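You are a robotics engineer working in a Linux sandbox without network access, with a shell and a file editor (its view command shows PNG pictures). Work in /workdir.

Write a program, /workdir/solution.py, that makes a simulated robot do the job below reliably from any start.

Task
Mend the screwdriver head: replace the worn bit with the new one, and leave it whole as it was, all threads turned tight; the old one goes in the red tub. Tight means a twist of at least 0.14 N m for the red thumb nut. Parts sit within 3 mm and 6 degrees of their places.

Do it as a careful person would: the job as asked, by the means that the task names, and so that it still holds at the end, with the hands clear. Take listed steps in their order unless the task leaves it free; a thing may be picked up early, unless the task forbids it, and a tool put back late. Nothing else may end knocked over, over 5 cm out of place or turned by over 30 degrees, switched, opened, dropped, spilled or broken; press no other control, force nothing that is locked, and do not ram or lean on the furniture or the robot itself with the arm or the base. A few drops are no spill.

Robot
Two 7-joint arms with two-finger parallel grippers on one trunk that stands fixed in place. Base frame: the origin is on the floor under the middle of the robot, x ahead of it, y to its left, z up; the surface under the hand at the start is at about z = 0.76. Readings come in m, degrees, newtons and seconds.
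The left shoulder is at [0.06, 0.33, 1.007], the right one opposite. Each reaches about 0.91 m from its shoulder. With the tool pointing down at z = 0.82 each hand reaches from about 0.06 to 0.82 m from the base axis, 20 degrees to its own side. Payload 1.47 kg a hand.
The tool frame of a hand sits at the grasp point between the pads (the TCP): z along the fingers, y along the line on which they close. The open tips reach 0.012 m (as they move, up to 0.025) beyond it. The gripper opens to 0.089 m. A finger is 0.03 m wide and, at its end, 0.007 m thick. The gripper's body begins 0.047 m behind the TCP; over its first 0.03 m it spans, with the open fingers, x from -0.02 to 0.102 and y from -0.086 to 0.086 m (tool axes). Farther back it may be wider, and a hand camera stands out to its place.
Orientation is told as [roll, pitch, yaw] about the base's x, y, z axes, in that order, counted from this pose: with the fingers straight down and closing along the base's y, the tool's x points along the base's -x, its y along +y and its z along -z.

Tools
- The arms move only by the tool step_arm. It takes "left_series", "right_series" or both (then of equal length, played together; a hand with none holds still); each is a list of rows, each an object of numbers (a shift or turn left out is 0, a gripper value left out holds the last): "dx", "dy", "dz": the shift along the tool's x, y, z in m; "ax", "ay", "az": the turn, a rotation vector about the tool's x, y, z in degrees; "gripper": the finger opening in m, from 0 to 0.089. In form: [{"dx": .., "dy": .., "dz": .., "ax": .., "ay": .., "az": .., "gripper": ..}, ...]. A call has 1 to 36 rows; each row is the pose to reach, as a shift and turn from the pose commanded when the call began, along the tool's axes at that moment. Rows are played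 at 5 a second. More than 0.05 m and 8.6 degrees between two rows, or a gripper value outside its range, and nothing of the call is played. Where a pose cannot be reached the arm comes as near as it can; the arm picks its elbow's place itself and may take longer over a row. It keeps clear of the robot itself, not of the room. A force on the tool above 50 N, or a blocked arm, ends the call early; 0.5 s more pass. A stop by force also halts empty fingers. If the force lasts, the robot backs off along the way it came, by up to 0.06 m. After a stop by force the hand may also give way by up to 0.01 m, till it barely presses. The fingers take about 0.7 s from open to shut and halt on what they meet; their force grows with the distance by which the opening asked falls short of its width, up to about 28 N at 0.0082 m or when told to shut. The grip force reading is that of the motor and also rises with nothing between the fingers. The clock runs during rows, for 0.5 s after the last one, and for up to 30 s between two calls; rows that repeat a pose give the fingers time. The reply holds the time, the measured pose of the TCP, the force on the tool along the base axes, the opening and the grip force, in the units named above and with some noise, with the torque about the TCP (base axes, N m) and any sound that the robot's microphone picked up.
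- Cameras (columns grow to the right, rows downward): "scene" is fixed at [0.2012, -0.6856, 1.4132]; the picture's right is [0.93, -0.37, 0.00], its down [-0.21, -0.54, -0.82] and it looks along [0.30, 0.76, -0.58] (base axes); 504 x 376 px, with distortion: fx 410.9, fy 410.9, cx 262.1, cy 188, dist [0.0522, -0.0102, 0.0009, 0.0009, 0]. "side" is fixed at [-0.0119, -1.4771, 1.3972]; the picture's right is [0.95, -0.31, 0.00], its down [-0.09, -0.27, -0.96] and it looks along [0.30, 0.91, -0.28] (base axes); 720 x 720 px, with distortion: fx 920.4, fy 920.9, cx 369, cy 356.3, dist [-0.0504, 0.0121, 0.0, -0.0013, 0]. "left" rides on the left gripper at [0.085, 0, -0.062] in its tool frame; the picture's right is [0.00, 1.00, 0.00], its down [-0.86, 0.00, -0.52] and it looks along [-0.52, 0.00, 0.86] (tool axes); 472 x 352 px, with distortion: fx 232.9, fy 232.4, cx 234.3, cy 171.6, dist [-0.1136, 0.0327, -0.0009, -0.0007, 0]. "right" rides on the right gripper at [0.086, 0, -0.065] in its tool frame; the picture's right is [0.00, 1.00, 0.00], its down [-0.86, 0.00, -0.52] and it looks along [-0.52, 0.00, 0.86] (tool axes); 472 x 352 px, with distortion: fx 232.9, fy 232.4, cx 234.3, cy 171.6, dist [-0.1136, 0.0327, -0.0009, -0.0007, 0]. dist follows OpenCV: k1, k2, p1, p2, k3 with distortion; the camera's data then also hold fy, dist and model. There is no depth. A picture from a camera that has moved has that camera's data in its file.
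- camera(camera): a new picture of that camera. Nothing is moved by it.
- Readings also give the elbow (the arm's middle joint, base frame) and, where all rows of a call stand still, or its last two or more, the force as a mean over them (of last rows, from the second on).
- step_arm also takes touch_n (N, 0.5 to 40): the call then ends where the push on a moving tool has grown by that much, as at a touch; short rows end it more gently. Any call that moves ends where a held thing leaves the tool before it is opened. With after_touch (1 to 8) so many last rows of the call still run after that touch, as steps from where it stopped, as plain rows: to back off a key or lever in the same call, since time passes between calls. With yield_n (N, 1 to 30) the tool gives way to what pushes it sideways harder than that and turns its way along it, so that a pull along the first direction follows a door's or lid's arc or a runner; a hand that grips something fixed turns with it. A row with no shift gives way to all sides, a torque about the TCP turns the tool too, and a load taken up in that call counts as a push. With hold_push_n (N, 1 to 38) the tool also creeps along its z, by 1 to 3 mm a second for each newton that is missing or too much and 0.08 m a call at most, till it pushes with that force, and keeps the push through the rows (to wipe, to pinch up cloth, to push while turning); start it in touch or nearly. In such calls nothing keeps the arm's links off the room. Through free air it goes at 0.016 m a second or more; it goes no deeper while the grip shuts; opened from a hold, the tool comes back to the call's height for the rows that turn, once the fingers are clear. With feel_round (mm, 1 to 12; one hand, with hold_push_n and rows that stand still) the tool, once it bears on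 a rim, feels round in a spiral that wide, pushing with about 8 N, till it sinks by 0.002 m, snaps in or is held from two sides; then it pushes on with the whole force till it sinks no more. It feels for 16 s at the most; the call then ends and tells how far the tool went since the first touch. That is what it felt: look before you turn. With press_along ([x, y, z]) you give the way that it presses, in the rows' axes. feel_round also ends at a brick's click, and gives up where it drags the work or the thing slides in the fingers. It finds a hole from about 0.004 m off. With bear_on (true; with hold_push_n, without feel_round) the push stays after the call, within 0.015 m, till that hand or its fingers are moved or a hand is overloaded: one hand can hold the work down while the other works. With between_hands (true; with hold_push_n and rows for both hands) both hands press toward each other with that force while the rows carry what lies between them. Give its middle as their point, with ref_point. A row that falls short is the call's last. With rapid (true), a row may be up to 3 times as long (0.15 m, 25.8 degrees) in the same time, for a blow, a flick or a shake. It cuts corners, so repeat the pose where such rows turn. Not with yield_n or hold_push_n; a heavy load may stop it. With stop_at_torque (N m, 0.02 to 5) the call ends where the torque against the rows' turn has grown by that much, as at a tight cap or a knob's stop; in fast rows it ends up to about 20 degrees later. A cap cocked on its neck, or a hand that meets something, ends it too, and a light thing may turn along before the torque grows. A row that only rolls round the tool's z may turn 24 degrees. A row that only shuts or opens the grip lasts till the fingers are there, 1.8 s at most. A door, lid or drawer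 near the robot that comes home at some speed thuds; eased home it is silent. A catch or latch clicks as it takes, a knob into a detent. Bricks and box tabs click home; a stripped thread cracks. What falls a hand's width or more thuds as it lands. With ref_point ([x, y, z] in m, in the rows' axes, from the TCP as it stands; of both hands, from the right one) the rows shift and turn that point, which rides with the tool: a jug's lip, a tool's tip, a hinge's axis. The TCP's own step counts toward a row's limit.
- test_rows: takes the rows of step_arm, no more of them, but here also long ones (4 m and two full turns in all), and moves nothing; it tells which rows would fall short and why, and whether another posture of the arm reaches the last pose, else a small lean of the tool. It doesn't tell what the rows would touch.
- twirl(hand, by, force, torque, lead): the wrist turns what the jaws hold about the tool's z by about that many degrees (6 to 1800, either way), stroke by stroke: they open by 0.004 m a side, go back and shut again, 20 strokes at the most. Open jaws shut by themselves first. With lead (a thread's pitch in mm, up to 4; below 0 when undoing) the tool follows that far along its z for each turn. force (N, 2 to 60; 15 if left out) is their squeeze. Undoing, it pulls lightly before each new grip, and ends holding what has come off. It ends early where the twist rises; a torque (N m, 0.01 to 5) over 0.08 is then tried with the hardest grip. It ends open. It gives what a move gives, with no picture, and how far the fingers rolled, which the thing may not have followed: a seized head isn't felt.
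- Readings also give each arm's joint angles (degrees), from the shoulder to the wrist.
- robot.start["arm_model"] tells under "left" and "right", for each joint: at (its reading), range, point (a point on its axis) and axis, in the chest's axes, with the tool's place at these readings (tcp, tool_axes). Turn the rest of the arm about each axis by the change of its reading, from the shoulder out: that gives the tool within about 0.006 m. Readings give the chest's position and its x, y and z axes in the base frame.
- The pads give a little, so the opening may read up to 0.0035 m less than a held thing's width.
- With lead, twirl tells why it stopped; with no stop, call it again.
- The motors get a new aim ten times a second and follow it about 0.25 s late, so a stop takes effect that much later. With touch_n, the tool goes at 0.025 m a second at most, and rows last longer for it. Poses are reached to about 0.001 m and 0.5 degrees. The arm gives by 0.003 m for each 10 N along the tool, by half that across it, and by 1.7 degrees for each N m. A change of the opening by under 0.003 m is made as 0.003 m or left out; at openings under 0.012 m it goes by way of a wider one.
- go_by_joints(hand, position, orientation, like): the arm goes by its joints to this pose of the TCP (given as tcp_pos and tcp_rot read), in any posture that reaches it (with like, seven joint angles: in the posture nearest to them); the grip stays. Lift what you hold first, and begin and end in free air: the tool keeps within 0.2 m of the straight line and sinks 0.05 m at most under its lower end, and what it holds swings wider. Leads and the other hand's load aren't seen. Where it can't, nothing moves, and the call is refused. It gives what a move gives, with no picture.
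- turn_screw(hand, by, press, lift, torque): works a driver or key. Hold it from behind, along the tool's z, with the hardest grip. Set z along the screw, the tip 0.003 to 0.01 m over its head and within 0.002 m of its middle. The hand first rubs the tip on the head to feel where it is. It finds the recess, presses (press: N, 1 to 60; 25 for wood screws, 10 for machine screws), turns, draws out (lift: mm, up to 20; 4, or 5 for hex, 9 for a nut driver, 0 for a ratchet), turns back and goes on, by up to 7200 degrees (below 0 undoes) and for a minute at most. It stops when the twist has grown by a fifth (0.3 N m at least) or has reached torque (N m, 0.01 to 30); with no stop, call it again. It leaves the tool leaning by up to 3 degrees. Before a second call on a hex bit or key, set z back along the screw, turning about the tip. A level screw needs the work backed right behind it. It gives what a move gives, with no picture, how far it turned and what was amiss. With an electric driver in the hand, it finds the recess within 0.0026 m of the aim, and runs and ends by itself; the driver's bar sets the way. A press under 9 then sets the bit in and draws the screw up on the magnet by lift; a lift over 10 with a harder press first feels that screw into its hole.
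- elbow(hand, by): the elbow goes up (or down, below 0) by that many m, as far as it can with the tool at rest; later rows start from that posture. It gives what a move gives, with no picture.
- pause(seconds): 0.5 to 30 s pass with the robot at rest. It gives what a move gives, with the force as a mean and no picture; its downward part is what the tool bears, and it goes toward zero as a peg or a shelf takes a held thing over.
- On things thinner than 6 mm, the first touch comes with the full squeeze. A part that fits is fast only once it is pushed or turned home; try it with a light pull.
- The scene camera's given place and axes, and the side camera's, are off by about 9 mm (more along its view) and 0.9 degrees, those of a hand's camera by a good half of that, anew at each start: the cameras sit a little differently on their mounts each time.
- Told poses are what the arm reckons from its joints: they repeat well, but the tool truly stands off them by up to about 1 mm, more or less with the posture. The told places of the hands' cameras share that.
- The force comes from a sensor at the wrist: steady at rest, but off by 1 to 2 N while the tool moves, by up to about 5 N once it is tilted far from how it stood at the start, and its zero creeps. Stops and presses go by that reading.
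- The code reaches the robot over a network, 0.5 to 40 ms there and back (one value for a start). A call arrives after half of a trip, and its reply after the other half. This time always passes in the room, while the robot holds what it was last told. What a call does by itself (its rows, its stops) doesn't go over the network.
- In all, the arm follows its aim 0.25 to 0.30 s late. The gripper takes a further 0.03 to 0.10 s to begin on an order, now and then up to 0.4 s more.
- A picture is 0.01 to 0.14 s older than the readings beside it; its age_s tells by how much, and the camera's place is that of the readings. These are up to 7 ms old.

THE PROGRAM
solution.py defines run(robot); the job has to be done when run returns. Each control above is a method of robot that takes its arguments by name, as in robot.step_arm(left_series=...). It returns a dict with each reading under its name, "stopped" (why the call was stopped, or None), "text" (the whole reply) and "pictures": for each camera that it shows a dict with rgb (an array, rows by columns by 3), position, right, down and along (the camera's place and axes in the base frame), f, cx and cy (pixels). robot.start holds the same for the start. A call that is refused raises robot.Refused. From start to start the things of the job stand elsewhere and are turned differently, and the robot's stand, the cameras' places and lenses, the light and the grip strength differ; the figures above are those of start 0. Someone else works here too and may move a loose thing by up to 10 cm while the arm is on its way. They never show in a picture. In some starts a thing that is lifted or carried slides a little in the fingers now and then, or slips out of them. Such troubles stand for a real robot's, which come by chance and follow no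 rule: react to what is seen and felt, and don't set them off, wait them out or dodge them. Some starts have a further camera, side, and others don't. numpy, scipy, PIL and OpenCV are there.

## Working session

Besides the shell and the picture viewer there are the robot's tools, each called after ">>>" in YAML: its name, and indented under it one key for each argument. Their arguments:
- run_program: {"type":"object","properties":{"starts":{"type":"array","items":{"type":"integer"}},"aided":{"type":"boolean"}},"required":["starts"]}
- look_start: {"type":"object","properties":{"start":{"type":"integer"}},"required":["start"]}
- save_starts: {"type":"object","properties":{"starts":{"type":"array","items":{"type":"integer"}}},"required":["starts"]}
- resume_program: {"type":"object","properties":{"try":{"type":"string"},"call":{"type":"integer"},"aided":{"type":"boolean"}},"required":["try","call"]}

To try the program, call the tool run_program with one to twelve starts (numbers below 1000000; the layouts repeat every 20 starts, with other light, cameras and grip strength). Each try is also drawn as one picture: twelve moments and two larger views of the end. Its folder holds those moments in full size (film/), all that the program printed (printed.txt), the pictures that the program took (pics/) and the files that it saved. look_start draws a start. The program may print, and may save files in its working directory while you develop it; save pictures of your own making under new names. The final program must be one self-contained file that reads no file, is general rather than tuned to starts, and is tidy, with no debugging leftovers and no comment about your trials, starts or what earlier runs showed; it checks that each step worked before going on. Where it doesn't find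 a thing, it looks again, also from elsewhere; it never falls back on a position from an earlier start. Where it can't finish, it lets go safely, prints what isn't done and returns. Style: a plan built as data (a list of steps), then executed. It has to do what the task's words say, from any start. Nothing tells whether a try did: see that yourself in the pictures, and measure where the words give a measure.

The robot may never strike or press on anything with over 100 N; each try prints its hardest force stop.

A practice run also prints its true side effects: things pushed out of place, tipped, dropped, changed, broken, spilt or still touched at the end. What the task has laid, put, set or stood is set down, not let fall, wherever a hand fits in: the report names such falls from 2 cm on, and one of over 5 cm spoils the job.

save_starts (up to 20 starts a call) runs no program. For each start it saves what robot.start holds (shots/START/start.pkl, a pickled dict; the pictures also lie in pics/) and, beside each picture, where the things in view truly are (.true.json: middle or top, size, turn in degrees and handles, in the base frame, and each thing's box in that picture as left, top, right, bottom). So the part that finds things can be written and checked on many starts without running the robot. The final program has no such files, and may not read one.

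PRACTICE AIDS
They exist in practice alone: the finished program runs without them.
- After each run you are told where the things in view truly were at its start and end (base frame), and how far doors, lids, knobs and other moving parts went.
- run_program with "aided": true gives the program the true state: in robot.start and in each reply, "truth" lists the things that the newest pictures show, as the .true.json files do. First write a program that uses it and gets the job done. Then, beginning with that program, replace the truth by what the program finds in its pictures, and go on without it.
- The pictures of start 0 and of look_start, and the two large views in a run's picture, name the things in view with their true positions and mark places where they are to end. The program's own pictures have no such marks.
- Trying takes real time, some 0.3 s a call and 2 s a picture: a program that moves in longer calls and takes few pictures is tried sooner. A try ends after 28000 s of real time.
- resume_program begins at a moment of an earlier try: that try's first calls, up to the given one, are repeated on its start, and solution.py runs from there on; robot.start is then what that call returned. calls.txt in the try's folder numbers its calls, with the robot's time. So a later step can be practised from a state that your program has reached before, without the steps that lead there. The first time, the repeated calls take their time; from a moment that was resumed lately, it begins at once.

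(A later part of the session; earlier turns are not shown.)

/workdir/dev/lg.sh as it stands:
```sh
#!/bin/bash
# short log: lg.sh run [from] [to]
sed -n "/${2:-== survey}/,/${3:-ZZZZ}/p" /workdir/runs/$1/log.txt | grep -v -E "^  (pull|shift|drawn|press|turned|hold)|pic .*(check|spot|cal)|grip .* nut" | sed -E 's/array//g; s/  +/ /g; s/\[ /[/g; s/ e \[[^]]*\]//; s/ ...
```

```bash
cd /workdir && cat src/a_head.py src/b_pic.py src/f_hand.py
```

```text
"""Mend the screwdriver head: take it apart, swap the worn bit for the new one, build it up again.

The right arm does the work and finds everything with its own camera.
Lengths are in metres, angles in degrees, forces in newtons, all in the base frame.
"""
import contextlib
import itertools
from dataclasses import dataclass, field

import cv2
import numpy as np
from scipy import ndimage
from scipy.optimize import least_squares
from scipy.spatial.transform import Rotation

UP = np.array([0.0, 0.0, 1.0])
BENCH = 0.76


class Trouble(Exception):
    """A step did not give what it should."""


class OutOfReach(Trouble):
    """The arm fell short of its aim."""


def wrap(angle):
    return (angle + 180.0) % 360.0 - 180.0


def heading(angle):
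    return np.array([np.cos(np.radians(angle)), np.sin(np.radians(angle)), 0.0])


def bearing(vector):
    return float(np.degrees(np.arctan2(vector[1], vector[0])))


def at(point, z):
    return np.array([point[0], point[1], z], float)


def apart(a, b):
    return float(np.hypot(a[0] - b[0], a[1] - b[1]))


def tool_axes(yaw, pitch=0.0, roll=0.0):
    return Rotation.from_euler("xyz", [roll, pitch, yaw], degrees=True).as_matrix() @ np.diag([-1.0, 1.0, -1.0])


# ---------------------------------------------------------------- pictures

MAT_LEVEL = 105.0
FINGER_ROW = 205  # the fingers show below this row


class Picture:
    """A hand camera picture, as bright as any other on the mat, with its geometry."""

    def __init__(self, data, mount):
        self.data = data
        self.matrix = np.array([[data["f"], 0, data["cx"]], [0, data.get("fy", data["f"]), data["cy"]], [0, 0, 1.0]])
        self.dist = np.array(data.get("dist", np.zeros(5)), float)
        self.remount(mount)
        rgb = cv2.GaussianBlur(np.asarray(data["rgb"], np.float32), (0, 0), 0.6)
        r, g, b = np.moveaxis(rgb, -1, 0)
        mat = (g > 1.3 * r) & (g > 1.1 * b) & (b > 1.1 * r) & (g > 40)
        if mat.sum() > 2000:
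            rgb *= MAT_LEVEL / np.median(g[mat])
        self.rgb = rgb
        self.r, self.g, self.b = np.moveaxis(rgb + 4.0, -1, 0)
        self.shape = self.r.shape

    def remount(self, mount):
        """Correct the told camera place by a shift and a turn in the camera's own axes."""
        told = np.array([self.data["right"], self.data["down"], self.data["along"]], float).T
        self.place = np.array(self.data["position"], float) + told @ mount[:3]
        self.axes = told @ Rotation.from_rotvec(mount[3:]).as_matrix()

    def project(self, points):
        local = (np.asarray(points, float) - self.place) @ self.axes
        depth = np.maximum(local[..., 2], 1e-3)
        x, y = local[..., 0] / depth, local[..., 1] / depth
        k1, k2, p1, p2, k3 = self.dist
        r2 = np.minimum(x * x + y * y, 3.0)
        gain = 1 + r2 * (k1 + r2 * (k2 + r2 * k3))
        u = x * gain + 2 * p1 * x * y + p2 * (r2 + 2 * x * x)
        v = y * gain + 2 * p2 * x * y + p1 * (r2 + 2 * y * y)
        return np.stack([u, v], -1) * self.matrix.diagonal()[:2] + self.matrix[:2, 2]

    def on_level(self, pixels, z):
        """Where the rays through these pixels meet the height z."""
        pixels = np.asarray(pixels, float)
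        flat = cv2.undistortPointsIter(pixels.reshape(-1, 1, 2), self.matrix, self.dist, None, None,
                                       (cv2.TERM_CRITERIA_COUNT, 20, 0))[:, 0]
        rays = np.c_[flat, np.ones(len(flat))] @ self.axes.T
        reach = (z - self.place[2]) / np.minimum(rays[:, 2], -0.05)
        return (self.place + rays * reach[:, None]).reshape(pixels.shape[:-1] + (3,))

    def scale(self, point):
        """Pixels for each metre at this point."""
        return self.matrix[0, 0] / max((point - self.place) @ self.axes[:, 2], 1e-3)

    def sample(self, layer, points, outside=0.0):
        pixels = self.project(points)
        return ndimage.map_coordinates(np.asarray(layer, np.float32), [pixels[..., 1], pixels[..., 0]],
                                       order=1, cval=outside)

    @property
    def red(self):
        return (self.r > 1.45 * self.g) & (self.r > 1.4 * self.b) & (self.g < 1.45 * self.b) & (self.r > 45)

    @property
    def blue(self):
        return (self.b > 0.98 * self.g) & (self.b > 1.19 * self.r) & (self.g > 45)

    @property
    def yellow(self):
        return (self.r > 1.6 * self.b) & (self.g > 1.5 * self.b) & (self.g > 130)

    @property
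    def white(self):
        return (self.rgb.min(-1) > 150) & (self.r > 0.85 * self.g)

    @property
    def pale(self):
        return (self.r > 120) & (self.r > 0.85 * self.g)

    @property
    def green(self):
        return (self.g > 1.25 * self.r) & (self.g > 1.08 * self.b) & (self.g > 45)

    @property
    def warm(self):
        return self.r - self.b > 0.1 * (self.r + self.b)

    @property
    def rusty(self):
        return self.warm & (self.g < 120)

    @property
    def black(self):
        return (self.g < 42) | ((self.g < 125) & (self.r > 0.85 * self.g) & (self.r < 1.3 * self.g) & (self.b > 0.75 * self.g))

    @property
    def glint(self):
        """Small and lighter than what is round it."""
        light = cv2.morphologyEx(self.r, cv2.MORPH_TOPHAT, disc(14).astype(np.uint8))
        return ndimage.binary_closing((light > 50) & (self.r > 0.8 * self.g) & (self.r < 1.25 * self.g), disc(2))

    @property
    def wiry(self):
        detail = cv2.GaussianBlur(np.abs(cv2.GaussianBlur(self.r, (0, 0), 0.5) - cv2.GaussianBlur(self.r, (0, 0), 1.5)), (0, 0), 1.5)
        return ndimage.binary_erosion(ndimage.binary_fill_holes(detail > 5), disc(2))

    @property
    def odd(self):
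        """Unlike the ground round it."""
        ground = cv2.medianBlur(self.rgb.clip(0, 255).astype(np.uint8), 51)
        return ndimage.binary_closing(np.abs(self.rgb - ground).max(-1) > 26, disc(2))

    @property
    def mat(self):
        r, g, b = (cv2.GaussianBlur(c, (0, 0), 1.5) for c in (self.r, self.g, self.b))
        tint = (b - r) / np.maximum(g - r, 1)
        return self.green & (tint > np.median(tint[self.green]) - 0.17)


def blobs(mask, least=6):
    """The pixels (column, row) of each patch of a mask."""
    count, labels, stats, _ = cv2.connectedComponentsWithStats(mask.astype(np.uint8))
    return [np.argwhere(labels[top:top + rows, left:left + columns] == i)[:, ::-1] + np.array([left, top], float)
            for i, (left, top, columns, rows, area) in enumerate(stats) if i and area >= least]


def disc(radius):
    span = np.arange(-int(radius), int(radius) + 1)
    return np.hypot(span[:, None], span[None, :]) <= radius


def rectangle(points):
    """Middle, length, width and yaw of the smallest rectangle round level points."""
    middle, sides, angle = cv2.minAreaRect((points[:, :2] * 1000).astype(np.float32))
    return np.array(middle) / 1000, max(sides) / 1000, min(sides) / 1000, angle + (0 if sides[0] >= sides[1] else 90)



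# ---------------------------------------------------------------- the hand

SHOULDER = np.array([0.06, -0.33, 1.007])
CAMERA, SIGHT = np.array([0.086, 0.0, -0.065]), np.array([-0.519, 0.0, 0.855])
FINGER, TRAVEL, WIDE_OPEN = 0.025, 0.99, 0.089
WRIST_LOW, WRIST_HIGH = 25.0, 335.0


def wrist(point, yaw):
    """The tool's yaw counted from the arm's own bearing; the wrist cannot pass through 0."""
    return (yaw - bearing(at(point, 0) - SHOULDER)) % 360.0


def yaw_at(point, wrist_angle):
    return wrist_angle + bearing(at(point, 0) - SHOULDER)


def in_reach(tcp, yaw, pitch):
    """Whether the arm can take this pose, and the one above it at the travel height."""
    along, margin = tool_axes(yaw, pitch)[:, 2], min(abs(pitch), 25)
    for z in (tcp[2], max(tcp[2], TRAVEL)):
        flange = at(tcp, z) - 0.247 * along - SHOULDER
        span = np.hypot(flange @ along, np.linalg.norm(np.cross(flange, along)) - 0.076)
        if not 0.18 < span < 0.625:
            return False
    return WRIST_LOW + margin <= wrist(tcp, yaw) <= WRIST_HIGH - margin


def viewpoint(target, distance, yaw, pitch):
    """Where the TCP is when the camera looks at the target from that far."""
    return target - tool_axes(yaw, pitch) @ (CAMERA + distance * SIGHT)


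def overhead(point, distance, yaw):
    """The pose in which the camera looks straight down, with this point well clear of the fingers in its picture."""
    return viewpoint(at(point, BENCH) + 0.05 * heading(yaw), distance, yaw, 31), yaw, 31


class Hand:
    """One arm: its newest readings, and the pose that it was last told to take."""

    def __init__(self, robot, side):
        self.robot, self.side = robot, side
        self.load = 0.0  # the width of what it carries
        self.heard = []
        self.read(robot.start)
        self.sync()

    def read(self, reply):
        self.place, self.turn, self.force, self.torque, self.joints = (
            np.array(reply[f"{self.side}_{name}"], float)
            for name in ("tcp_pos", "tcp_rot", "contact_force", "torque", "joint angles"))
        self.width, self.stopped = reply[f"{self.side}_grip_width"], reply.get("stopped")
        self.heard += [line for line in reply["text"].splitlines() if line.startswith("heard")]
        self.reply = reply  #DBG

    def sync(self):
        self.aim, self.aim_turn = self.place.copy(), self.turn.copy()

    @property
    def yaw(self):
        return self.aim_turn[2]

    def play(self, poses, opening=None, **options):
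        """Go through poses (place, [roll, pitch, yaw]); tell whether the call was stopped."""
        for first in range(0, len(poses), 36):
            chunk, axes = poses[first:first + 36], tool_axes(*self.aim_turn[::-1])
            rows = []
            for place, turn in chunk:
                spin = Rotation.from_matrix(axes.T @ tool_axes(*turn[::-1])).as_rotvec(degrees=True)
                row = dict(zip(("dx", "dy", "dz", "ax", "ay", "az"), map(float, np.r_[axes.T @ (place - self.aim), spin])))
                rows.append(row if opening is None else {**row, "gripper": float(opening)})
            dbg_rows(self, rows, options)  #DBG
            self.read(self.robot.step_arm(**{f"{self.side}_series": rows}, **options))
            if "hold_push_n" in options:
                self.sync()
            elif self.stopped:
                self.aim, self.aim_turn = self.nearest([(self.aim, self.aim_turn)] + chunk)
            else:
                self.aim, self.aim_turn = (v.copy() for v in chunk[-1])
            if self.load and ("left the tool" in (self.stopped or "") or self.width < self.load - 0.003):
                raise Trouble("the part slipped in the fingers")
            if self.stopped:
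                return True
        return False

    def nearest(self, poses):
        """The pose on a path that is nearest to where the tool stands."""
        path = np.array([np.r_[pose] for pose in poses])
        fine = np.concatenate([np.linspace(a, b, 20) for a, b in zip(path, path[1:])])
        off = np.linalg.norm(fine[:, :3] - self.place, axis=1) + 0.002 * np.linalg.norm(wrap(fine[:, 3:] - self.turn), axis=1)
        return np.split(fine[off.argmin()].copy(), 2)

    def move(self, place, yaw=None, pitch=None, opening=None, step=0.04, rest=0, **options):
        """A straight move; the yaw goes the way that the wrist allows."""
        place, start = np.array(place, float), self.aim_turn.copy()
        end = np.array([0.0, start[1] if pitch is None else pitch, start[2]])
        if abs(end[1]) < 3:
            end[1] = 0.0
        if yaw is not None:
            end[2] += wrist(place, yaw) - wrist(self.aim, start[2]) + wrap(yaw_at(place, 0) - yaw_at(self.aim, 0))
        count = int(np.ceil(max(1, np.linalg.norm(place - self.aim) / step, np.linalg.norm(end - start) / 8)))
        poses = [(self.aim + (place - self.aim) * k / count, start + (end - start) * k / count) for k in range(1, count + 1)]
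        return self.play(poses + poses[-1:] * rest, opening, **options)

    def free_move(self, place, *arguments, **options):
        """A move through free air, which has to arrive."""
        if self.move(place, *arguments, **options):
            raise Trouble(f"a move was stopped: {self.stopped}")
        if np.linalg.norm(self.place - self.aim) > 0.01 or np.abs(wrap(self.turn - self.aim_turn)).max() > 5:
            self.sync()
            raise OutOfReach("the arm fell short of its aim")
        self.aim += 0.35 * (self.place - self.aim)
        self.aim_turn += 0.35 * wrap(self.turn - self.aim_turn)

    def rise(self, by, **options):
        return self.move(self.aim + by * UP, **options)

    def rock_up(self):
        """Rise a little in small circles, which works a part loose from the one under it."""
        self.rise(0.0015)
        rounds = [0.003 * min(1, k / 2) * heading(45 * k) + 0.0045 * k / 32 * UP for k in range(1, 33)]
        self.play([(self.aim + shift, self.aim_turn) for shift in rounds + [0.0045 * UP]])

    def spin(self, by, lead=0.0, rate=23.0, **options):
        """Roll the upright tool, counter-clockwise as seen from above, rising by lead for each turn."""
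        count = int(np.ceil(abs(by) / rate))
        return self.play([(self.aim + UP * lead * angle / 360, self.aim_turn + UP * angle)
                          for angle in np.linspace(0, by, count + 1)[1:]], **options)

    def spin_to(self, wrist_angle, **options):
        return self.spin(wrist_angle - wrist(self.aim, self.yaw), **options)

    def set_jaws(self, opening):
        self.play([(self.aim, self.aim_turn)] * 2, opening)
        return self.width

    def climb(self):
        if self.aim[2] < TRAVEL - 0.005:
            self.free_move(at(self.aim, TRAVEL))

    def travel(self, place, yaw, pitch=0.0, opening=None, rest=0):
        """Up to the travel height, across, and down to the place."""
        self.climb()
        upright = abs(self.aim_turn[1]) < 3
        if upright and abs(wrist(place, yaw) - wrist(self.aim, self.yaw)) > 45:
            self.aim_turn[:2] = 0
            if self.spin_to(wrist(place, yaw)):
                raise Trouble(f"a move was stopped: {self.stopped}")
        self.free_move(at(place, max(TRAVEL, place[2])), yaw, pitch, opening, rest=rest if place[2] >= TRAVEL else 0)
        if place[2] < TRAVEL:
            self.free_move(place, yaw, pitch, rest=rest)

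    def lower(self, place, force=3.0):
        """Go slowly down to a place; tell whether the tool came to bear on something first."""
        last = np.inf
        while self.move(place, step=0.003, touch_n=force):
            if self.place[2] > last - 0.001:
                return True
            last = self.place[2]
        return False

    def feel_in(self, width):
        """Push down gently and feel round, that many mm wide, for a way to go deeper."""
        down = tool_axes(*self.aim_turn[::-1]).T @ -UP
        self.play([(self.aim, self.aim_turn)] * 5, hold_push_n=6, feel_round=width, press_along=down.round(4).tolist())

    def ease(self):
        """Give way to the sideways pull of a fixed thing in the fingers."""
        self.move(at(self.place, self.aim[2]))

    def straighten(self):
        """Bring the elbow back over the line from shoulder to hand, if it has drifted far from it."""
        if abs(self.joints[2]) > 35:
            home = np.array([0.38, -0.25, 1.08])
            angle = float(np.clip(wrist(self.aim, self.yaw), 60, 300))
            self.travel(home, yaw_at(home, angle))
            self.read(self.robot.go_by_joints(
                hand=self.side, position=home.tolist(), orientation=[0.0, 0.0, float(wrap(yaw_at(home, angle)))],
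                like=[yaw_at(home, 0), 0.0, 0.0, 110.0, 0.0, 70.0, 180.0 - angle]))
            self.sync()
```

```bash
cd /workdir && cat src/e_parts.py src/z_dbg.py; sed -n 283,322p src/h_job.py
```

```text
# ---------------------------------------------------------------- the parts

@dataclass
class Sighting:
    """How a loose part rests: its middle, the way to its top end, and for the yoke its yaw."""
    middle: np.ndarray
    axis: np.ndarray
    yaw: float = 0.0
    fit: float = 0.0

    @property
    def lying(self):
        return abs(self.axis[2]) < 0.5

    @property
    def upright(self):
        return self.axis[2] >= 0.5


@dataclass
class Part:
    name: str
    kind: str
    looks: tuple      # the masks of a Picture that show it
    radius: float
    height: float
    seat: float       # height of its foot on the stand
    entry: float      # height at which its foot meets what it goes on or in
    grip: float       # height of the TCP over its foot when it is held
    width: float      # what the jaws read on it
    shoulder: tuple   # jaw opening with which the fingertips land on it, and how far over its foot
    sure: float = 0.67  # how well an outline has to fit to be taken for it
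    lit: float = 1.0  # the upper share of its height that shows in those masks when it stands
    out: float = 0.0  # where it sits along the stand
    where: str = "stand"  # or "bush", "hand", "bench", "tub", "lost"
    seen: Sighting = None
    not_at: list = field(default_factory=list)  # where something else was taken for it

    def rest(self, axis):
        """How high its middle lies over what it rests on."""
        return abs(axis[2]) * self.height / 2 + np.hypot(axis[0], axis[1]) * min(self.radius, 0.013)


def make_parts():
    nut = ("nut", ("red",), 0.0108, 0.012, 0.885, 0.899, 0.027, 0.0213, (0.01, 0.012), 0.6, 0.25)
    bit = (0.0032, 0.068, 0.825, 0.839, 0.05, 0.004, (0.0, 0.067), 0.45)
    parts = (Part("first nut", *nut, out=STUD_OUT),
             Part("second nut", *nut, out=-STUD_OUT),
             Part("yoke", "yoke", ("blue",), 0.052, 0.048, 0.873, 0.899, 0.04, 0.016, (0.03, 0.012)),
             Part("barrel", "barrel", ("warm",), 0.0128, 0.05, 0.823, 0.893, 0.042, 0.0248, (0.017, 0.05), 0.62, 0.85),
             Part("spring", "spring", ("glint", "wiry", "odd"), 0.007, 0.019, 0.851, 0.893, 0.0275, 0.0135, (0.008, 0.019)),
             Part("collar", "collar", ("black",), 0.0094, 0.022, 0.829, 0.893, 0.0275, 0.0184, (0.008, 0.022)),
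             Part("worn bit", "bit", ("rusty",), *bit),
             Part("new bit", "bit", ("warm",), *bit, where="bush"))
    return {part.name: part for part in parts}


def hull(pixels):
    return cv2.convexHull(np.asarray(pixels, np.float32))


def hull_middle(polygon):
    moments = cv2.moments(polygon)
    return np.array([moments["m10"], moments["m01"]]) / max(moments["m00"], 1e-6)


def outline(picture, part, middle, axis):
    """How a round part shows in a picture."""
    across = heading(bearing(axis) + 90)
    turns = np.linspace(0, 2 * np.pi, 20, endpoint=False)[:, None]
    ring = part.radius * (np.cos(turns) * across + np.sin(turns) * np.cross(axis, across))
    top = middle + axis * part.height / 2
    foot = top - axis * part.height * (part.lit if axis[2] else 1)
    return hull(picture.project(np.vstack([top + ring * (0.35 if part.kind == "bit" else 1), foot + ring])))


def cross_fix(pictures, points):
    """One point from several views of it, each trusted across its line of sight and hardly along it."""
    sights = [heading(bearing(point - picture.place)) for picture, point in zip(pictures, points)]
    weights = [np.eye(3) - 0.95 * np.outer(sight, sight) for sight in sights]
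    return np.linalg.solve(sum(weights), sum(weight @ point for weight, point in zip(weights, points)))


def fit_round(part, views, level):
    """The resting pose that best explains a part's outlines; views are (picture, outline)."""
    def attempt(axis):
        z = (level if axis[2] in (0, 1) else BENCH) + part.rest(axis)
        middles = []
        for picture, shape in views:
            target = picture.on_level(hull_middle(shape), z)
            middles.append(2 * target - picture.on_level(hull_middle(outline(picture, part, target, axis)), z))
        middle, fits = cross_fix([picture for picture, _ in views], middles), []
        for picture, shape in views:
            model = outline(picture, part, middle, axis)
            shared = max(cv2.intersectConvexConvex(model, shape)[0], 0.0)
            fits.append(shared / (cv2.contourArea(model) + cv2.contourArea(shape) - shared))
        return Sighting(middle, axis, fit=float(np.mean(fits)))

    def sloped(angle, slope):
        return np.sqrt(1 - slope ** 2) * heading(angle) + slope * UP

    def best(sightings):
        return max(sightings, key=lambda sighting: sighting.fit)

    slopes = (0, 0.35, -0.35) if part.kind == "bit" else (0,)  # a bit may lean on an edge
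    lying = best(attempt(sloped(angle, slope)) for angle in range(0, 360 if part.kind == "bit" else 180, 10) for slope in slopes)
    lying = best(attempt(sloped(bearing(lying.axis) + angle, slope)) for angle in np.arange(-6, 6.1, 1.5) for slope in slopes)
    upright = attempt(UP)
    fit_round.debug = (upright.fit, lying.fit)  #DBG
    return upright if upright.fit > lying.fit - 0.02 else lying


def spot_part(picture, part, level_at):
    """All that may be this part in a picture, as (sighting, outline, pixels)."""
    found, red = [], picture.red
    corners = np.array([(-0.4, -0.4), (-0.4, 0.4), (0.4, -0.4), (0.4, 0.4)])
    for look in part.looks:
        mask = getattr(picture, look)
        if part.kind != "bit":
            mask = ndimage.binary_opening(ndimage.binary_fill_holes(mask), disc(1))
        for blob in blobs(mask, 12):
            rough = picture.on_level(blob.mean(0), BENCH + 0.012)
            level, area = level_at(rough), len(blob) / picture.scale(rough) ** 2
            if level is None or (part.kind not in ("nut", "bit") and red[tuple(blob.T[::-1].astype(int))].mean() > 0.5):
                continue
            if part.kind == "yoke":
                if 1.5e-5 < area < 2.5e-4:
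                    found.append((Sighting(picture.on_level(blob.mean(0), level + 0.018), UP, fit=0.8), None, blob))
                continue
            shape = hull((blob[:, None] + corners).reshape(-1, 2))
            faces = (np.pi * part.radius ** 2, 2 * part.radius * part.height)
            if 0.4 * min(faces) < area < 2.5 * sum(faces) and len(blob) > 0.55 * cv2.contourArea(shape):
                sighting = fit_round(part, [(picture, shape)], level)
                if sighting.fit > part.sure - 0.08:
                    found.append((sighting, shape, blob))
    return found


def hole_pairs(picture, near, z):
    """Any two dark holes in a pale plate at the height z."""
    ground = cv2.morphologyEx(picture.b, cv2.MORPH_CLOSE, disc(9).astype(np.uint8))
    depth = np.where(ground > 105, 1 - picture.b / ground, 0)
    holes = []
    for blob in blobs(depth > 0.4, 4):
        point = picture.on_level(np.average(blob, axis=0, weights=depth[tuple(blob.T[::-1].astype(int))]), z)
        if apart(point, near) < 0.08 and 0.5e-5 < len(blob) / picture.scale(point) ** 2 < 5e-5:
            holes.append(point)
    return itertools.permutations(holes, 2)


def fit_yoke(pictures, near, level):
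    """The yoke, flat on its plate: two dark holes with pale metal round them, and the blue cap to one side."""
    poses = []
    for picture in pictures:
        blue, pale = picture.blue, picture.pale
        for a, b in hole_pairs(picture, near, level + 0.012):
            yoke = Stand((a + b) / 2, bearing(a - b))
            cap = yoke.point(0, np.linspace(-0.029, -0.023, 4), level + 0.018)
            plate = yoke.point([-0.046, -0.033, 0.033, 0.046], [[-0.008], [0.008]], level + 0.012)
            if (abs(apart(a, b) - 2 * STUD_OUT) < 0.003
                    and picture.sample(blue, cap).max() > 0.5 and picture.sample(pale, plate).mean() > 0.8):
                poses.append((picture, yoke.middle, heading(yoke.yaw)))
    for pair in itertools.combinations(poses, 2):
        seen_in, middles, ways = zip(*pair)
        if seen_in[0] is not seen_in[1] and apart(*middles) < 0.004 and apart(*ways) < 0.05:
            return Sighting(at(cross_fix(seen_in, middles), level + 0.024), UP, bearing(sum(ways)), 1.0)
    return None


def tipped_yoke(yoke, pictures, near, level_at):
    """The yoke on its side: the blue cap on top, and the pale edge of the plate next to it."""
    for level in (BENCH, BASE_TOP):
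        caps = [[picture.on_level(blob.mean(0), level + 0.04) for _, _, blob in spot_part(picture, yoke, level_at)]
                for picture in pictures]
        for a, b in itertools.product(*caps):
            if apart(a, b) < 0.006 and apart(a, near) < 0.05:
                edges = np.array([Stand((a + b) / 2, yaw).point(np.linspace(-0.045, 0.045, 19)[:, None], [-0.016, -0.012, -0.008], level + 0.026)
                                  for yaw in range(360)])
                pale = np.mean([p.sample(p.pale, edges) for p in pictures], axis=(0, 2, 3))
                yaw = int(ndimage.uniform_filter1d(pale, 7, mode="wrap").argmax())
                if pale[yaw] > 0.7:
                    return Sighting(at((a + b) / 2, level + 0.013) + 0.006 * heading(yaw + 90), heading(yaw + 90), yaw, pale[yaw])
    return None


def held_yoke(picture, guess):
    """How the yoke truly hangs in the fingers; how far apart its holes seem tells how far it has slid."""
    found = [(0.015, guess)]
    for a, b in hole_pairs(picture, guess.middle, guess.middle[2] - 0.012):
        middle = picture.place + ((a + b) / 2 - picture.place) * 2 * STUD_OUT / apart(a, b) + 0.012 * UP
        if abs(wrap(bearing(a - b) - guess.yaw)) < 25:
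            found.append((np.linalg.norm(middle - guess.middle), Sighting(middle, UP, bearing(a - b))))
    return min(found, key=lambda f: f[0])[1]


def fit_part(part, pictures, near, level_at):
    """How a part rests near a place, from close views of it; None if they do not show it there."""
    if part.kind == "yoke":
        return fit_yoke(pictures, near, level_at(near) or BENCH) or tipped_yoke(part, pictures, near, level_at)
    views = []
    for picture in pictures:
        found = [(sighting.fit, shape) for sighting, shape, _ in spot_part(picture, part, level_at)
                 if apart(sighting.middle, near) < 0.02]
        if not found:
            return None
        views.append((picture, max(found, key=lambda f: f[0])[1]))
    sighting = fit_round(part, views, level_at(near) or BENCH)
    if part.kind == "collar" and sighting.upright and bore_up(pictures, part, sighting):
        sighting.axis = -UP
    if part.kind != "bit" and sighting.lying and sighting.axis @ part.seen.axis < 0:
        sighting.axis = -sighting.axis
    return sighting if sighting.fit > part.sure and (sighting.lying or part.kind != "bit") else None


def bore_up(pictures, part, sighting):
    """Whether the standing collar shows its wide bore in place of the small hole."""
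    turns = np.array([heading(angle) for angle in range(0, 360, 20)])
    top = sighting.middle + UP * part.height / 2
    inner, outer = (np.array([np.median(picture.sample(picture.r, top + radius * turns)) for picture in pictures])
                    for radius in (0.0048, 0.0078))
    bore_up.debug = inner / outer  #DBG
    return np.mean(inner / outer) < 0.62


def bit_in_tub(picture, middle, yaw):
    """Whether a thin dark thing lies on the tub's floor."""
    ground = cv2.morphologyEx(picture.r, cv2.MORPH_CLOSE, disc(5).astype(np.uint8))
    for blob in blobs((picture.r < 0.8 * ground) & (ground > 90), 25):
        centre, length, width, _ = rectangle(picture.on_level(blob, TUB_FLOOR + 0.003))
        if length > 0.035 and width < 0.015 and inside(centre, middle, yaw, 0.1, 0.072):
            return True
    return False



# ---- development helpers
import json as _json
_log = open("log.txt", "w"); _n = [0]; _truth = [[]]
np.set_printoptions(precision=4, suppress=True, linewidth=200)
def log(*a):
    print(*[round(x, 4) if isinstance(x, float) else x for x in a], file=_log, flush=True)
def _extra(t):
    return [l.replace("; the commanded pose now lies on the row's line, as far along as the tool got",'').replace('the force on the tool changed by as much as was asked','TOUCH').replace(' (right hand)','')[:160] for l in t.split('\n') if not l.startswith(('left_','right_','chest','time_s','right joints allow','left joints allow'))]
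def show(job, tag):
    h = job.hand
    log(" ", tag, "t%.0f" % h.reply["time_s"], h.place.tolist(), h.turn.tolist(), "e", ((h.place - h.aim) * 1000).round(1).tolist(), "F", h.force.tolist(), "Tz", h.torque[2], "w", h.width, *_extra(h.reply["text"]))
def dbg_snap(job, tag, reply):
    pic = reply["pictures"]["right"]; _n[0] += 1
    name = "p%03d_%s" % (_n[0], tag.replace(" ", ""))
    cv2.imwrite(name + ".png", np.asarray(pic["rgb"])[:, :, ::-1])
    d = {k: (v.tolist() if hasattr(v, "tolist") else v) for k, v in pic.items() if k != "rgb"}
    d["read"] = {k: v for k, v in job.hand.reply.items() if k not in ("pictures", "text", "arm_model", "truth")}
    d["read"]["truth"] = _truth[0] = reply.get("truth") or []
    d["mount"] = job.mount.tolist()
    d["stand"] = None if job.scene is None else [*map(float, job.scene.stand.middle), job.scene.stand.yaw]
    _json.dump(d, open(name + ".json", "w"))
    log("  pic", name)
def dbg_seen(part, place, s):
    c = [t for t in _truth[0] if (part.name if part.kind == "bit" else part.kind) in t["name"] and "centre" in t]
    t = min(c, key=lambda t: apart(t["centre"], place)) if c else {}
    log("  seen", part.name, "at", place[:2], "->", s and (s.middle, s.axis.round(2), round(s.yaw, 1), round(s.fit, 2)), "true", t.get("centre"), t.get("yaw"), t.get("tilt"))
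def dbg_trouble(job, action, names, fault):
    show(job, "TROUBLE " + fault); print("t%.0f" % job.hand.reply["time_s"], action, *names, ":", fault[:100])
def dbg_rows(hand, rows, options):
    pass
        else:
            self.over_stand(part, at(tcp, above), opening)
        self.reach_down(part, tcp)
        if part.kind == "nut":
            self.undo(part)
        else:
            self.shut_on(part)
            hand.ease()
        self.took(part, Sighting(part.seen.middle + (hand.aim[2] - tcp[2]) * UP, UP, stand.yaw))
        if part.kind == "spring":
            hand.rock_up()
        self.draw(part)
        hand.rise(max(part.entry - foot - 0.01, 0.01), step=0.006)
        hand.climb()

    def draw(self, part):
        """Draw the held part off its seat: slowly, or with a tug if the stand would come along."""
        hand = self.hand
        for way, step in ((0.018, 0.002), (0.025, 0.025)):
            start = hand.aim.copy()
            hand.rise(way, step=step)
            show(self, "drawn")  #DBG
            if hand.force[2] > -10:
                return
            hand.move(start, step=0.002)
        self.let_go("stand")
        raise Trouble(f"the {part.name} does not come off")

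    def over_worn_bit(self, part, foot, opening):
        """Come over the worn bit with the hand leaning back, so that it can be laid flat later; give the TCP for the grip."""
        shaft = self.scene.stand.point(0, 0, foot + 0.043)
        for pitch in (-25, -15, 0):
            options = [[(shaft - 0.018 * tool_axes(yaw, pitch)[:, 2], yaw, pitch)] for yaw in ALL_ROUND]
            poses = self.choose(options, opening, part, 0.005)
            if poses:
                tcp, yaw, _ = poses[0]
                self.hand.travel(tcp + 0.045 * UP, yaw, pitch, opening)
                return tcp
        raise Trouble("the worn bit cannot be reached")
```

```bash
cd /workdir && cat src/g_scene.py dev/flip.py dev/drop.py dev/sl.sh dev/lib.py dev/ed.py
```

```text
# ---------------------------------------------------------------- what is where

class Scene:
    """What is known of the bench and of the things on it."""

    def __init__(self, pictures, stand, tub, plate, parts):
        self.stand, self.tub, self.plate, self.parts = stand, tub, plate, parts
        top, self.bare = map_bench(pictures)
        clutter = top & ~self.bare
        for middle, reach in ((stand.middle, 0.105), (tub[0], 0.09), (plate, 0.055)):
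            clutter &= from_cells(middle) > reach
        solid = ndimage.binary_opening(np.pad(clutter, 5, constant_values=True), disc(4))
        self.open = ndimage.binary_dilation(top & ~solid[5:-5, 5:-5], disc(1))
        # Clutter counts as the taller the broader it is. What runs off the map counts as a wall,
        # unless it is pale like paper and foam, or near the job's things.
        labels = ndimage.label(solid)[0][5:-5, 5:-5]
        pale = np.max([ndimage.uniform_filter(p.sample(p.rgb[:FINGER_ROW].min(-1) > 195, GRID), 15) for p in pictures], axis=0) > 0.4
        wall = np.isin(labels, np.r_[labels[-1], labels[:, 0], labels[:, -1]]) & (labels > 0)
        wall &= ~ndimage.binary_dilation(pale, disc(7))
        for middle, reach in ((stand.middle, 0.27), (tub[0], 0.2), (plate, 0.18)):
            wall &= from_cells(middle) > reach
        self.bare &= ~ndimage.binary_dilation(wall, disc(15))
        tops = BENCH + np.where(wall, 0.5, np.minimum(0.03 + 2 * CELL * ndimage.distance_transform_edt(clutter), 0.27))
        self.clutter = np.dstack([GRID[..., :2], tops])[::3, ::3][clutter[::3, ::3]]

    def level(self, point):
        """The height at which a loose thing would rest here; None amid the clutter or off the bench."""
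        if inside(point, self.stand.middle, self.stand.yaw, 0.15, 0.11):
            return BASE_TOP
        if inside(point, *self.tub, 0.115, 0.082):
            return TUB_FLOOR
        cell = np.round((point[:2] - GRID[0, 0, :2]) / CELL).astype(int)
        return BENCH if np.all((cell >= 0) & (cell < self.open.shape)) and self.open[tuple(cell)] else None

    def obstacles(self, but=None):
        """All that the hand has to keep clear of, as upright columns."""
        stand = self.stand
        columns = [self.clutter, tub_rim(*self.tub), patch(self.plate, 0, 0.02, 0.02, 0.778),
                   patch(stand.middle, stand.yaw, 0.15, 0.11, 0.779), patch(stand.middle, stand.yaw, 0.1, 0.026, 0.823)]
        columns += [patch(stand.point(x, 0, 0), stand.yaw, 0.008, 0.008, STUD_TOP) for x in (-STUD_OUT, STUD_OUT)]
        for part in self.parts:
            if part is but:
                continue
            if part.where == "stand":
                columns += filling(part, Sighting(stand.point(part.out, 0, part.seat + part.height / 2), UP, stand.yaw))
            elif part.where == "bush":
                columns += filling(part, Sighting(at(self.plate, PLATE_TOP + part.height / 2), UP))
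            elif part.where == "bench":
                columns += filling(part, part.seen)
        columns = np.vstack(columns)
        floor = self.level(but.seen.middle) if but and but.where == "bench" else None
        return columns[columns[:, 2] > (floor or BENCH) + 0.004]

    def others(self, part):
        return [other for other in self.parts if other is not part and other.where == "bench"]

    def free_spot(self, part):
        """A bare place near the stand, well clear of everything and in easy reach."""
        extra = max(part.radius, part.height / 2) - 0.01
        slack = ndimage.distance_transform_edt(self.bare) * CELL - 0.07 - extra / 2
        keep_off = [(self.stand.middle, 0.16), (self.tub[0], 0.13), (self.plate, 0.12)]
        keep_off += [(other.seen.middle, 0.065 + other.radius) for other in self.others(part)]
        for middle, distance in keep_off:
            slack = np.minimum(slack, from_cells(middle) - distance - extra)
        arm = from_cells(SHOULDER)
        cost = from_cells(self.stand.middle) + 20 * (np.maximum(-slack, 0) + np.maximum(0.28 - arm, 0) + np.maximum(arm - 0.58, 0))
        return GRID.reshape(-1, 3)[cost.argmin()].copy()

    def still_bare(self, picture, spot, radius):
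        """Whether nothing has come to lie on a spot; if so, the map learns it."""
        cells = from_cells(spot) < radius
        taken = picture.sample(picture.red | picture.blue | picture.black, GRID[cells]).mean()
        if taken < 0.03 and picture.sample(picture.green, GRID[cells]).mean() > 0.4:
            return True
        self.bare &= ~cells
        return False


def filling(part, seen):
    """The columns that a part fills."""
    if seen.lying:
        return [patch(seen.middle, bearing(seen.axis), part.height, 2 * part.radius, seen.middle[2] + min(part.radius, 0.025))]
    top = seen.middle[2] + part.height / 2
    if part.kind == "yoke":
        return [patch(seen.middle, seen.yaw, 0.1, 0.026, top - 0.036), patch(seen.middle, seen.yaw, 0.016, 0.06, top)]
    return [patch(seen.middle, 0, 2 * part.radius, 2 * part.radius, top)]

# ---- practice of turning parts over
def run(robot):
    job = Job(robot); rs = np.random.RandomState(int(abs(job.hand.place.sum()) * 1e4) % 100000)
    def do(*step):
        log("==", *step, "t%.0f" % job.hand.reply["time_s"], job.hand.joints)
        if job.attempt(*step): print("FAILED", step); job.give_up()
    real, lie = job.boss_up, [True]
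    job.boss_up = lambda nut: real(nut) or (bool(lie) and lie.pop())
    def again(part):
        if not job.hold: job.pick_up(part)
        job.set_down()
    def tip(part):
        job.pick_up(part); hand = job.hand; spot = job.scene.free_spot(part)
        side = 1 if wrap(job.hold.turn) < 0 else -1
        pitch = side * rs.uniform(45, 65)
        pose = job.choose([[(at(spot, 0.87), yaw, pitch)] for yaw in ALL_ROUND], 0.03, least=0.01)[0]
        hand.travel(*pose); job.let_go("lost"); hand.climb()
    job.again, job.tip = again, tip
    for step in PLAN[:3]: do(*step)
    do("again", "first nut"); do("tip", "yoke"); do("fit", "yoke")

# ---- practice of the recovery: the fingers are opened on the way, once for each part
_todo = set(); _job = [None]; _rs = [None]
def dbg_rows(hand, rows, options):
    job = _job[0]
    if job is None or not job.hold or job.hold.part.name not in _todo or options or hand is not job.hand: return
    if np.hypot(rows[-1]["dx"], rows[-1]["dy"]) < 0.08 or hand.aim[2] < 0.98: return
    _todo.discard(job.hold.part.name)
    k = _rs[0].randint(0, len(rows))
    rows += [dict(rows[-1]) for _ in range(min(6, 36 - len(rows)))]
    for i, r in enumerate(rows[k:]): r["gripper"] = hand.width + 0.012 if i < 3 else 0.0
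    log("  OPENED on", job.hold.part.name, k, len(rows))
def run(robot):
    job = _job[0] = Job(robot); _rs[0] = np.random.RandomState(int(abs(job.hand.place.sum()) * 1e4) + SEED)
    _todo.update(DROPS)
    for step in STEPS:
        log("==", *step, "t%.0f" % job.hand.reply["time_s"], job.hand.joints)
        fault = job.attempt(*step)
        if fault:
            print("FAILED", step); job.give_up()
            if job.parts[step[1]].where == "stand": return
def dbg_trouble(job, action, names, fault):
    show(job, "TROUBLE " + fault)
    if "slipped" not in fault: print("t%.0f" % job.hand.reply["time_s"], *names, ":", fault[:60])
#!/bin/bash
# shorter log
W=300 /workdir/dev/lg.sh "$@" | sed -E 's/ F \[[^]]*\]//; s/([0-9]{3}_w )+([0-9]{3}_w) /..\2 /; s/ TOUCH/ T/; s/(\.[0-9]{3})[0-9]([], ])/\1\2/g; s/[()]//g; s/,//g' | grep -v "felt top -[3-6]" | cut -c1-190
import sys,glob; sys.path.insert(0,'/workdir/dev')
from ld import *
_src=''.join(open(f).read() for f in sorted(glob.glob('/workdir/src/[a-y]_*.py')))
open('/workdir/dev/_all.py','w').write(_src)
from _all import *
np.set_printoptions(precision=2,suppress=True,linewidth=200)
def pic(f):
    d=load(f); return Picture(d,np.array(d['mount']))
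def scene_of(run):
    fs=sorted(glob.glob(run+'/p*.png')); d=load(fs[10]); m=np.array(d['mount']); st=Stand(np.array(d['stand'][:2]),d['stand'][2])
    ps=[Picture(load(f),m) for f in fs[:4]]; parts=make_parts()
    return Scene(ps,st,find_tub(ps),find_plate(ps),list(parts.values())),parts,ps
def sub(f,a,b):
    f='/workdir/src/'+f; s=open(f).read(); assert s.count(a)==1,(f,a,s.count(a)); open(f,'w').write(s.replace(a,b))
def between(f,a,b,new):
    f='/workdir/src/'+f; s=open(f).read(); assert s.count(a)==1,(f,a,s.count(a)); i=s.index(a); j=s.index(b,i+1); open(f,'w').write(s[:i]+new+s[j:])
```

```bash
cd /workdir && ls runs | tail -8; dev/sl.sh runs/025_start3 | cut -c1-170 | head -90
```

```text
024_start16
024_start17
024_start18
024_start19
025_start3
025_start4
025_start6
025_start7sed: can't read /workdir/runs/runs/025_start3/log.txt: No such file or directory
```

```bash
cd /workdir && cat src/d_bench.py; cat dev/t19.py dev/t16.py dev/t17.py dev/mont.py; sed -n 322,345p src/h_job.py
```

```text
# ---------------------------------------------------------------- the bench

CELL = 0.003
GRID = np.stack(np.meshgrid(np.arange(0.15, 0.84, CELL), np.arange(-0.70, 0.48, CELL), [BENCH], indexing="ij"), -1)[:, :, 0]
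TUB_RIM, TUB_FLOOR, PLATE_TOP = 0.794, 0.764, 0.766


def from_cells(point):
    return np.linalg.norm(GRID[..., :2] - point[:2], axis=-1)


def inside(point, middle, yaw, length, width):
    off = at(point, 0) - at(middle, 0)
    return abs(off @ heading(yaw)) < length / 2 and abs(off @ heading(yaw + 90)) < width / 2


def find_tub(pictures):
    """Middle and yaw of the red tub's rim."""
    found = []
    for picture in pictures:
        for blob in blobs(picture.red, 1200):
            middle, length, width, yaw = rectangle(picture.on_level(blob, TUB_RIM - 0.002))
            misfit = abs(length - 0.125) + abs(width - 0.092)
            if misfit < 0.025:
                found.append((misfit + 0.02 * apart(middle, picture.place), middle, yaw))
    return min(found, key=lambda f: f[0])[1:] if found else None


def find_plate(pictures):
    """Middle of the new bit's stand: a white square with a green bush on it."""
    found = []
    for picture in pictures:
        lightness = picture.rgb.min(-1)
        for level in (150, 180, 210):
            white = ndimage.binary_opening(picture.white & (lightness > level), disc(1))
            for blob in blobs(white, 300):
                points = picture.on_level(blob, PLATE_TOP)
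                middle, length, width, _ = rectangle(points)
                if 0.053 < width and length < 0.068:
                    turns = np.array([heading(a) for a in range(0, 360, 30)])
                    bush = picture.sample(picture.green, at(middle, 0.777) + 0.007 * turns).mean()
                    rim = picture.sample(white, at(middle, PLATE_TOP) + 0.025 * turns).mean()
                    if bush > 0.4 and rim > 0.7:
                        found.append((abs(length - 0.06) + abs(width - 0.06), middle))
    return min(found, key=lambda f: f[0])[1] if found else None


def map_bench(pictures):
    """Two masks over GRID: the bench top behind its front edge, and where that is bare."""
    seen = np.max([p.sample(p.mat, GRID) for p in pictures], axis=0) > 0.5
    seen = ndimage.binary_closing(ndimage.binary_opening(seen, disc(2)), disc(3))
    padded = np.pad(seen, ((100, 100), (0, 0))).astype(float)
    columns = np.arange(seen.shape[1])
    edges = [np.round(first + slope * (columns - columns.mean())).astype(int)
             for first in range(100) for slope in np.arange(-0.25, 0.25, 0.01)]
    edge = max(edges, key=lambda e: sum(padded[e + 100 + k, columns].sum() - padded[e + 99 - k, columns].sum()
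                                        for k in (0, 3, 6)))
    top = np.arange(seen.shape[0])[:, None] >= edge
    return top, seen & top


def patch(middle, yaw, length, width, top):
    """Upright columns (x, y, top) that fill a rectangle."""
    x, y = np.meshgrid(*(np.linspace(-side / 2, side / 2, int(side / 0.006) + 2) for side in (length, width)))
    return Stand(middle, yaw).point(x.ravel(), y.ravel(), top)


def tub_rim(middle, yaw):
    return np.vstack([patch(at(middle, 0) + side * 0.0595 * heading(yaw), yaw, 0.006, 0.092, TUB_RIM) for side in (-1, 1)]
                     + [patch(at(middle, 0) + side * 0.043 * heading(yaw + 90), yaw, 0.125, 0.006, TUB_RIM) for side in (-1, 1)])


def hand_clearance(columns, tcp, yaw, pitch, opening, sight=None):
    """The least gap between the columns and the hand, taken as a set of balls, or its camera's line of sight."""
    balls = [(x, side * (opening / 2 + out), z, radius) for side in (-1, 1) for x in (-0.008, 0.008)
             for out, z, radius in ((0.003, 0.019, 0.006), (0.005, 0.005, 0.007), (0.008, -0.01, 0.009), (0.014, -0.028, 0.012))]
    balls += [(0, y, -0.065, 0.022) for y in (-0.055, -0.028, 0, 0.028, 0.055)]
    balls += [(x, y, -0.068, 0.023) for x in (0.04, 0.08) for y in (-0.015, 0.015)]
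    balls += [(0, 0, -z, 0.055) for z in (0.12, 0.17, 0.22, 0.27)]
    balls, axes = np.array(balls), tool_axes(yaw, pitch)
    middles, radii = tcp + balls[:, :3] @ axes.T, balls[:, 3]
    if sight is not None:
        middles = np.vstack([middles, np.linspace(tcp + axes @ CAMERA, sight, 6)[1:3]])
        radii = np.r_[radii, 0, 0]
    near = columns[np.linalg.norm(columns[:, :2] - tcp[:2], axis=1) < 0.1 + apart(tcp, tcp - 0.27 * axes[:, 2]) + 0.06]
    gaps = middles[:, None] - near[None]
    gaps[..., 2] = np.maximum(gaps[..., 2], 0)
    return float((np.linalg.norm(gaps, axis=-1).min(1, initial=1.0) - radii).min())
from lib import *
from t16 import cases
rows={'0':[],'180':[],'90':[]}
for name in ('first nut','second nut'):
  for run,fs,near,tr,rest in cases(name):
    if tr is None or rest[1] not in rows or apart(tr,near)>0.02: continue
    for f in fs:
        p=pic(f); u,v=p.project(tr).round().astype(int); im=cv2.imread(f)[v-20:v+20,u-20:u+20]
        if im.shape[:2]==(40,40): rows[rest[1]].append(cv2.resize(im,None,fx=3,fy=3,interpolation=cv2.INTER_CUBIC))
pad=lambda r:np.hstack((r+[r[0]*0]*10)[:10])
cv2.imwrite('/tmp/m.png',np.vstack([pad(rows['0'][::9]),pad(rows['180']),pad(rows['90'])]))
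from lib import *
import re,_all
def odd(self,t=22):
    ground = cv2.medianBlur(self.rgb.clip(0, 255).astype(np.uint8), 51)
    return ndimage.binary_closing(np.abs(self.rgb - ground).max(-1) > t, disc(2))
Picture.odd22=property(lambda s:odd(s,22)); Picture.odd30=property(lambda s:odd(s,30)); Picture.odd40=property(lambda s:odd(s,40))
def w2(self,t):
    detail = cv2.morphologyEx(self.r, cv2.MORPH_CLOSE, disc(3).astype(np.uint8))-cv2.morphologyEx(self.r, cv2.MORPH_OPEN, disc(3).astype(np.uint8))
    return ndimage.binary_closing(detail>t,disc(2))
Picture.w15=property(lambda s:w2(s,15)); Picture.w25=property(lambda s:w2(s,25))
def cases(name):
    for run in sorted(glob.glob('/workdir/runs/0[12][0-9]_start*')):
        if int(run.split('/')[-1][:3])<14: continue
        try: L=open(run+'/log.txt').read().split('\n')
        except: continue
        for i,l in enumerate(L):
            if l.startswith('  seen '+name) and 'close' in L[i-1] and 'close' in L[i-2]:
                near=np.array(re.search(r'at \[(.*?)\]',l).group(1).split(),float)
                m=re.search(r'true \[(.*?)\] (\S+) (\S+)',l); tr=np.array(m.group(1).split(','),float) if m else None
                if (tr is not None and apart(tr,near)<0.02) or '-> (' in l:
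                    yield run,[run+'/'+L[i-k].split()[1]+'.png' for k in (2,1)],near,tr,m and m.group(2,3)
if __name__=='__main__':
  for run,fs,near,tr,rest in cases('spring'):
    ps=[pic(f) for f in fs]; out=[]
    for looks in (('glint','wiry'),('odd22',),('odd30',),('odd40',),('w15',),('w25',)):
        part=make_parts()['spring']; part.looks=looks
        s=fit_part(part,ps,at(near,0.77),lambda p:BENCH if apart(p,near)<0.04 else None)
        out.append('     -      ' if not s else '%s %.2f %4.1f '%('L' if s.lying else 'U',s.fit,apart(s.middle,tr)*1000 if tr is not None else -1))
    print(run[-11:],fs[0][-14:-10],*out,rest,sep='|')
from lib import *
from t16 import cases
import collections
for name in ('first nut','second nut','barrel','spring','collar'):
  res=collections.defaultdict(list)
  for run,fs,near,tr,rest in cases(name):
    ps=[pic(f) for f in fs]
    part=make_parts()[name]; part.seen=Sighting(np.zeros(3),UP); part.sure=0.55
    s=fit_part(part,ps,at(near,0.77),lambda p:(BENCH if tr is None or tr[2]<0.775 or name=='barrel' else BASE_TOP) if apart(p,near)<0.04 else None)
    res[(rest and rest[1], s and ('L' if s.lying else 'U' if s.upright else 'I'))].append('%.2f'%s.fit + ('' if s.fit>0.8 else '(%s %s)'%(run[-11:],fs[0][-14:-10])) if s else run[-11:]+fs[0][-14:-10])
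  for k,v in res.items(): print(name,k,*sorted(v))
import sys,cv2,numpy as np
# usage: mont.py out scale ncols rot files...
out,sc,nc,rot=sys.argv[1],float(sys.argv[2]),int(sys.argv[3]),int(sys.argv[4])
ims=[]
for f in sys.argv[5:]:
    crop=None
    if '@' in f: f,c=f.split('@'); crop=list(map(int,c.split(',')))
    im=cv2.imread(f)
    if crop: im=im[crop[1]:crop[3],crop[0]:crop[2]]
    if rot: im=im[::-1,::-1]
    im=cv2.resize(im,None,fx=sc,fy=sc,interpolation=cv2.INTER_CUBIC)
    cv2.putText(im,f.split('/')[-1][:-4],(3,14),0,0.5,(0,255,255),1)
    ims.append(im)
h=max(i.shape[0] for i in ims);w=max(i.shape[1] for i in ims)
ims=[cv2.copyMakeBorder(i,0,h-i.shape[0],0,w-i.shape[1],0) for i in ims]
while len(ims)%nc: ims.append(ims[0]*0)
cv2.imwrite(out,np.vstack([np.hstack(ims[i:i+nc]) for i in range(0,len(ims),nc)]))

    def undo(self, nut):
        """Turn the nut off, stroke by stroke, until it follows a light pull."""
        hand = self.hand
        for _ in range(12):
            hand.spin_to(WRIST_LOW)
            unloaded = hand.force[2]
            self.shut_on(nut)
            hand.spin_to(WRIST_HIGH, lead=THREAD_LEAD)
            hand.rise(0.003, rest=1)
            show(self, "pull")  #DBG
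            if hand.force[2] > unloaded - 2.5:
                return
            hand.rise(-0.003)
            hand.set_jaws(nut.width + 0.01)
        raise Trouble(f"the {nut.name} does not come off")

    def take_upright(self, part):
        hand, seen = self.hand, part.seen
        tcp, opening = seen.middle + (part.grip - part.height / 2) * UP, part.width + 0.012
        yaws = (seen.yaw + 90, seen.yaw + 270) if part.kind == "yoke" else ALL_ROUND
        twice = [[(tcp, yaw + turn, 0) for turn in (0, 45, 90)] for yaw in yaws] if part.kind in ("nut", "bit") else []
        poses = self.choose(twice, opening, part, 0.005) or self.choose([[(tcp, yaw, 0)] for yaw in yaws], opening, part, -0.002)
        if not poses:
```

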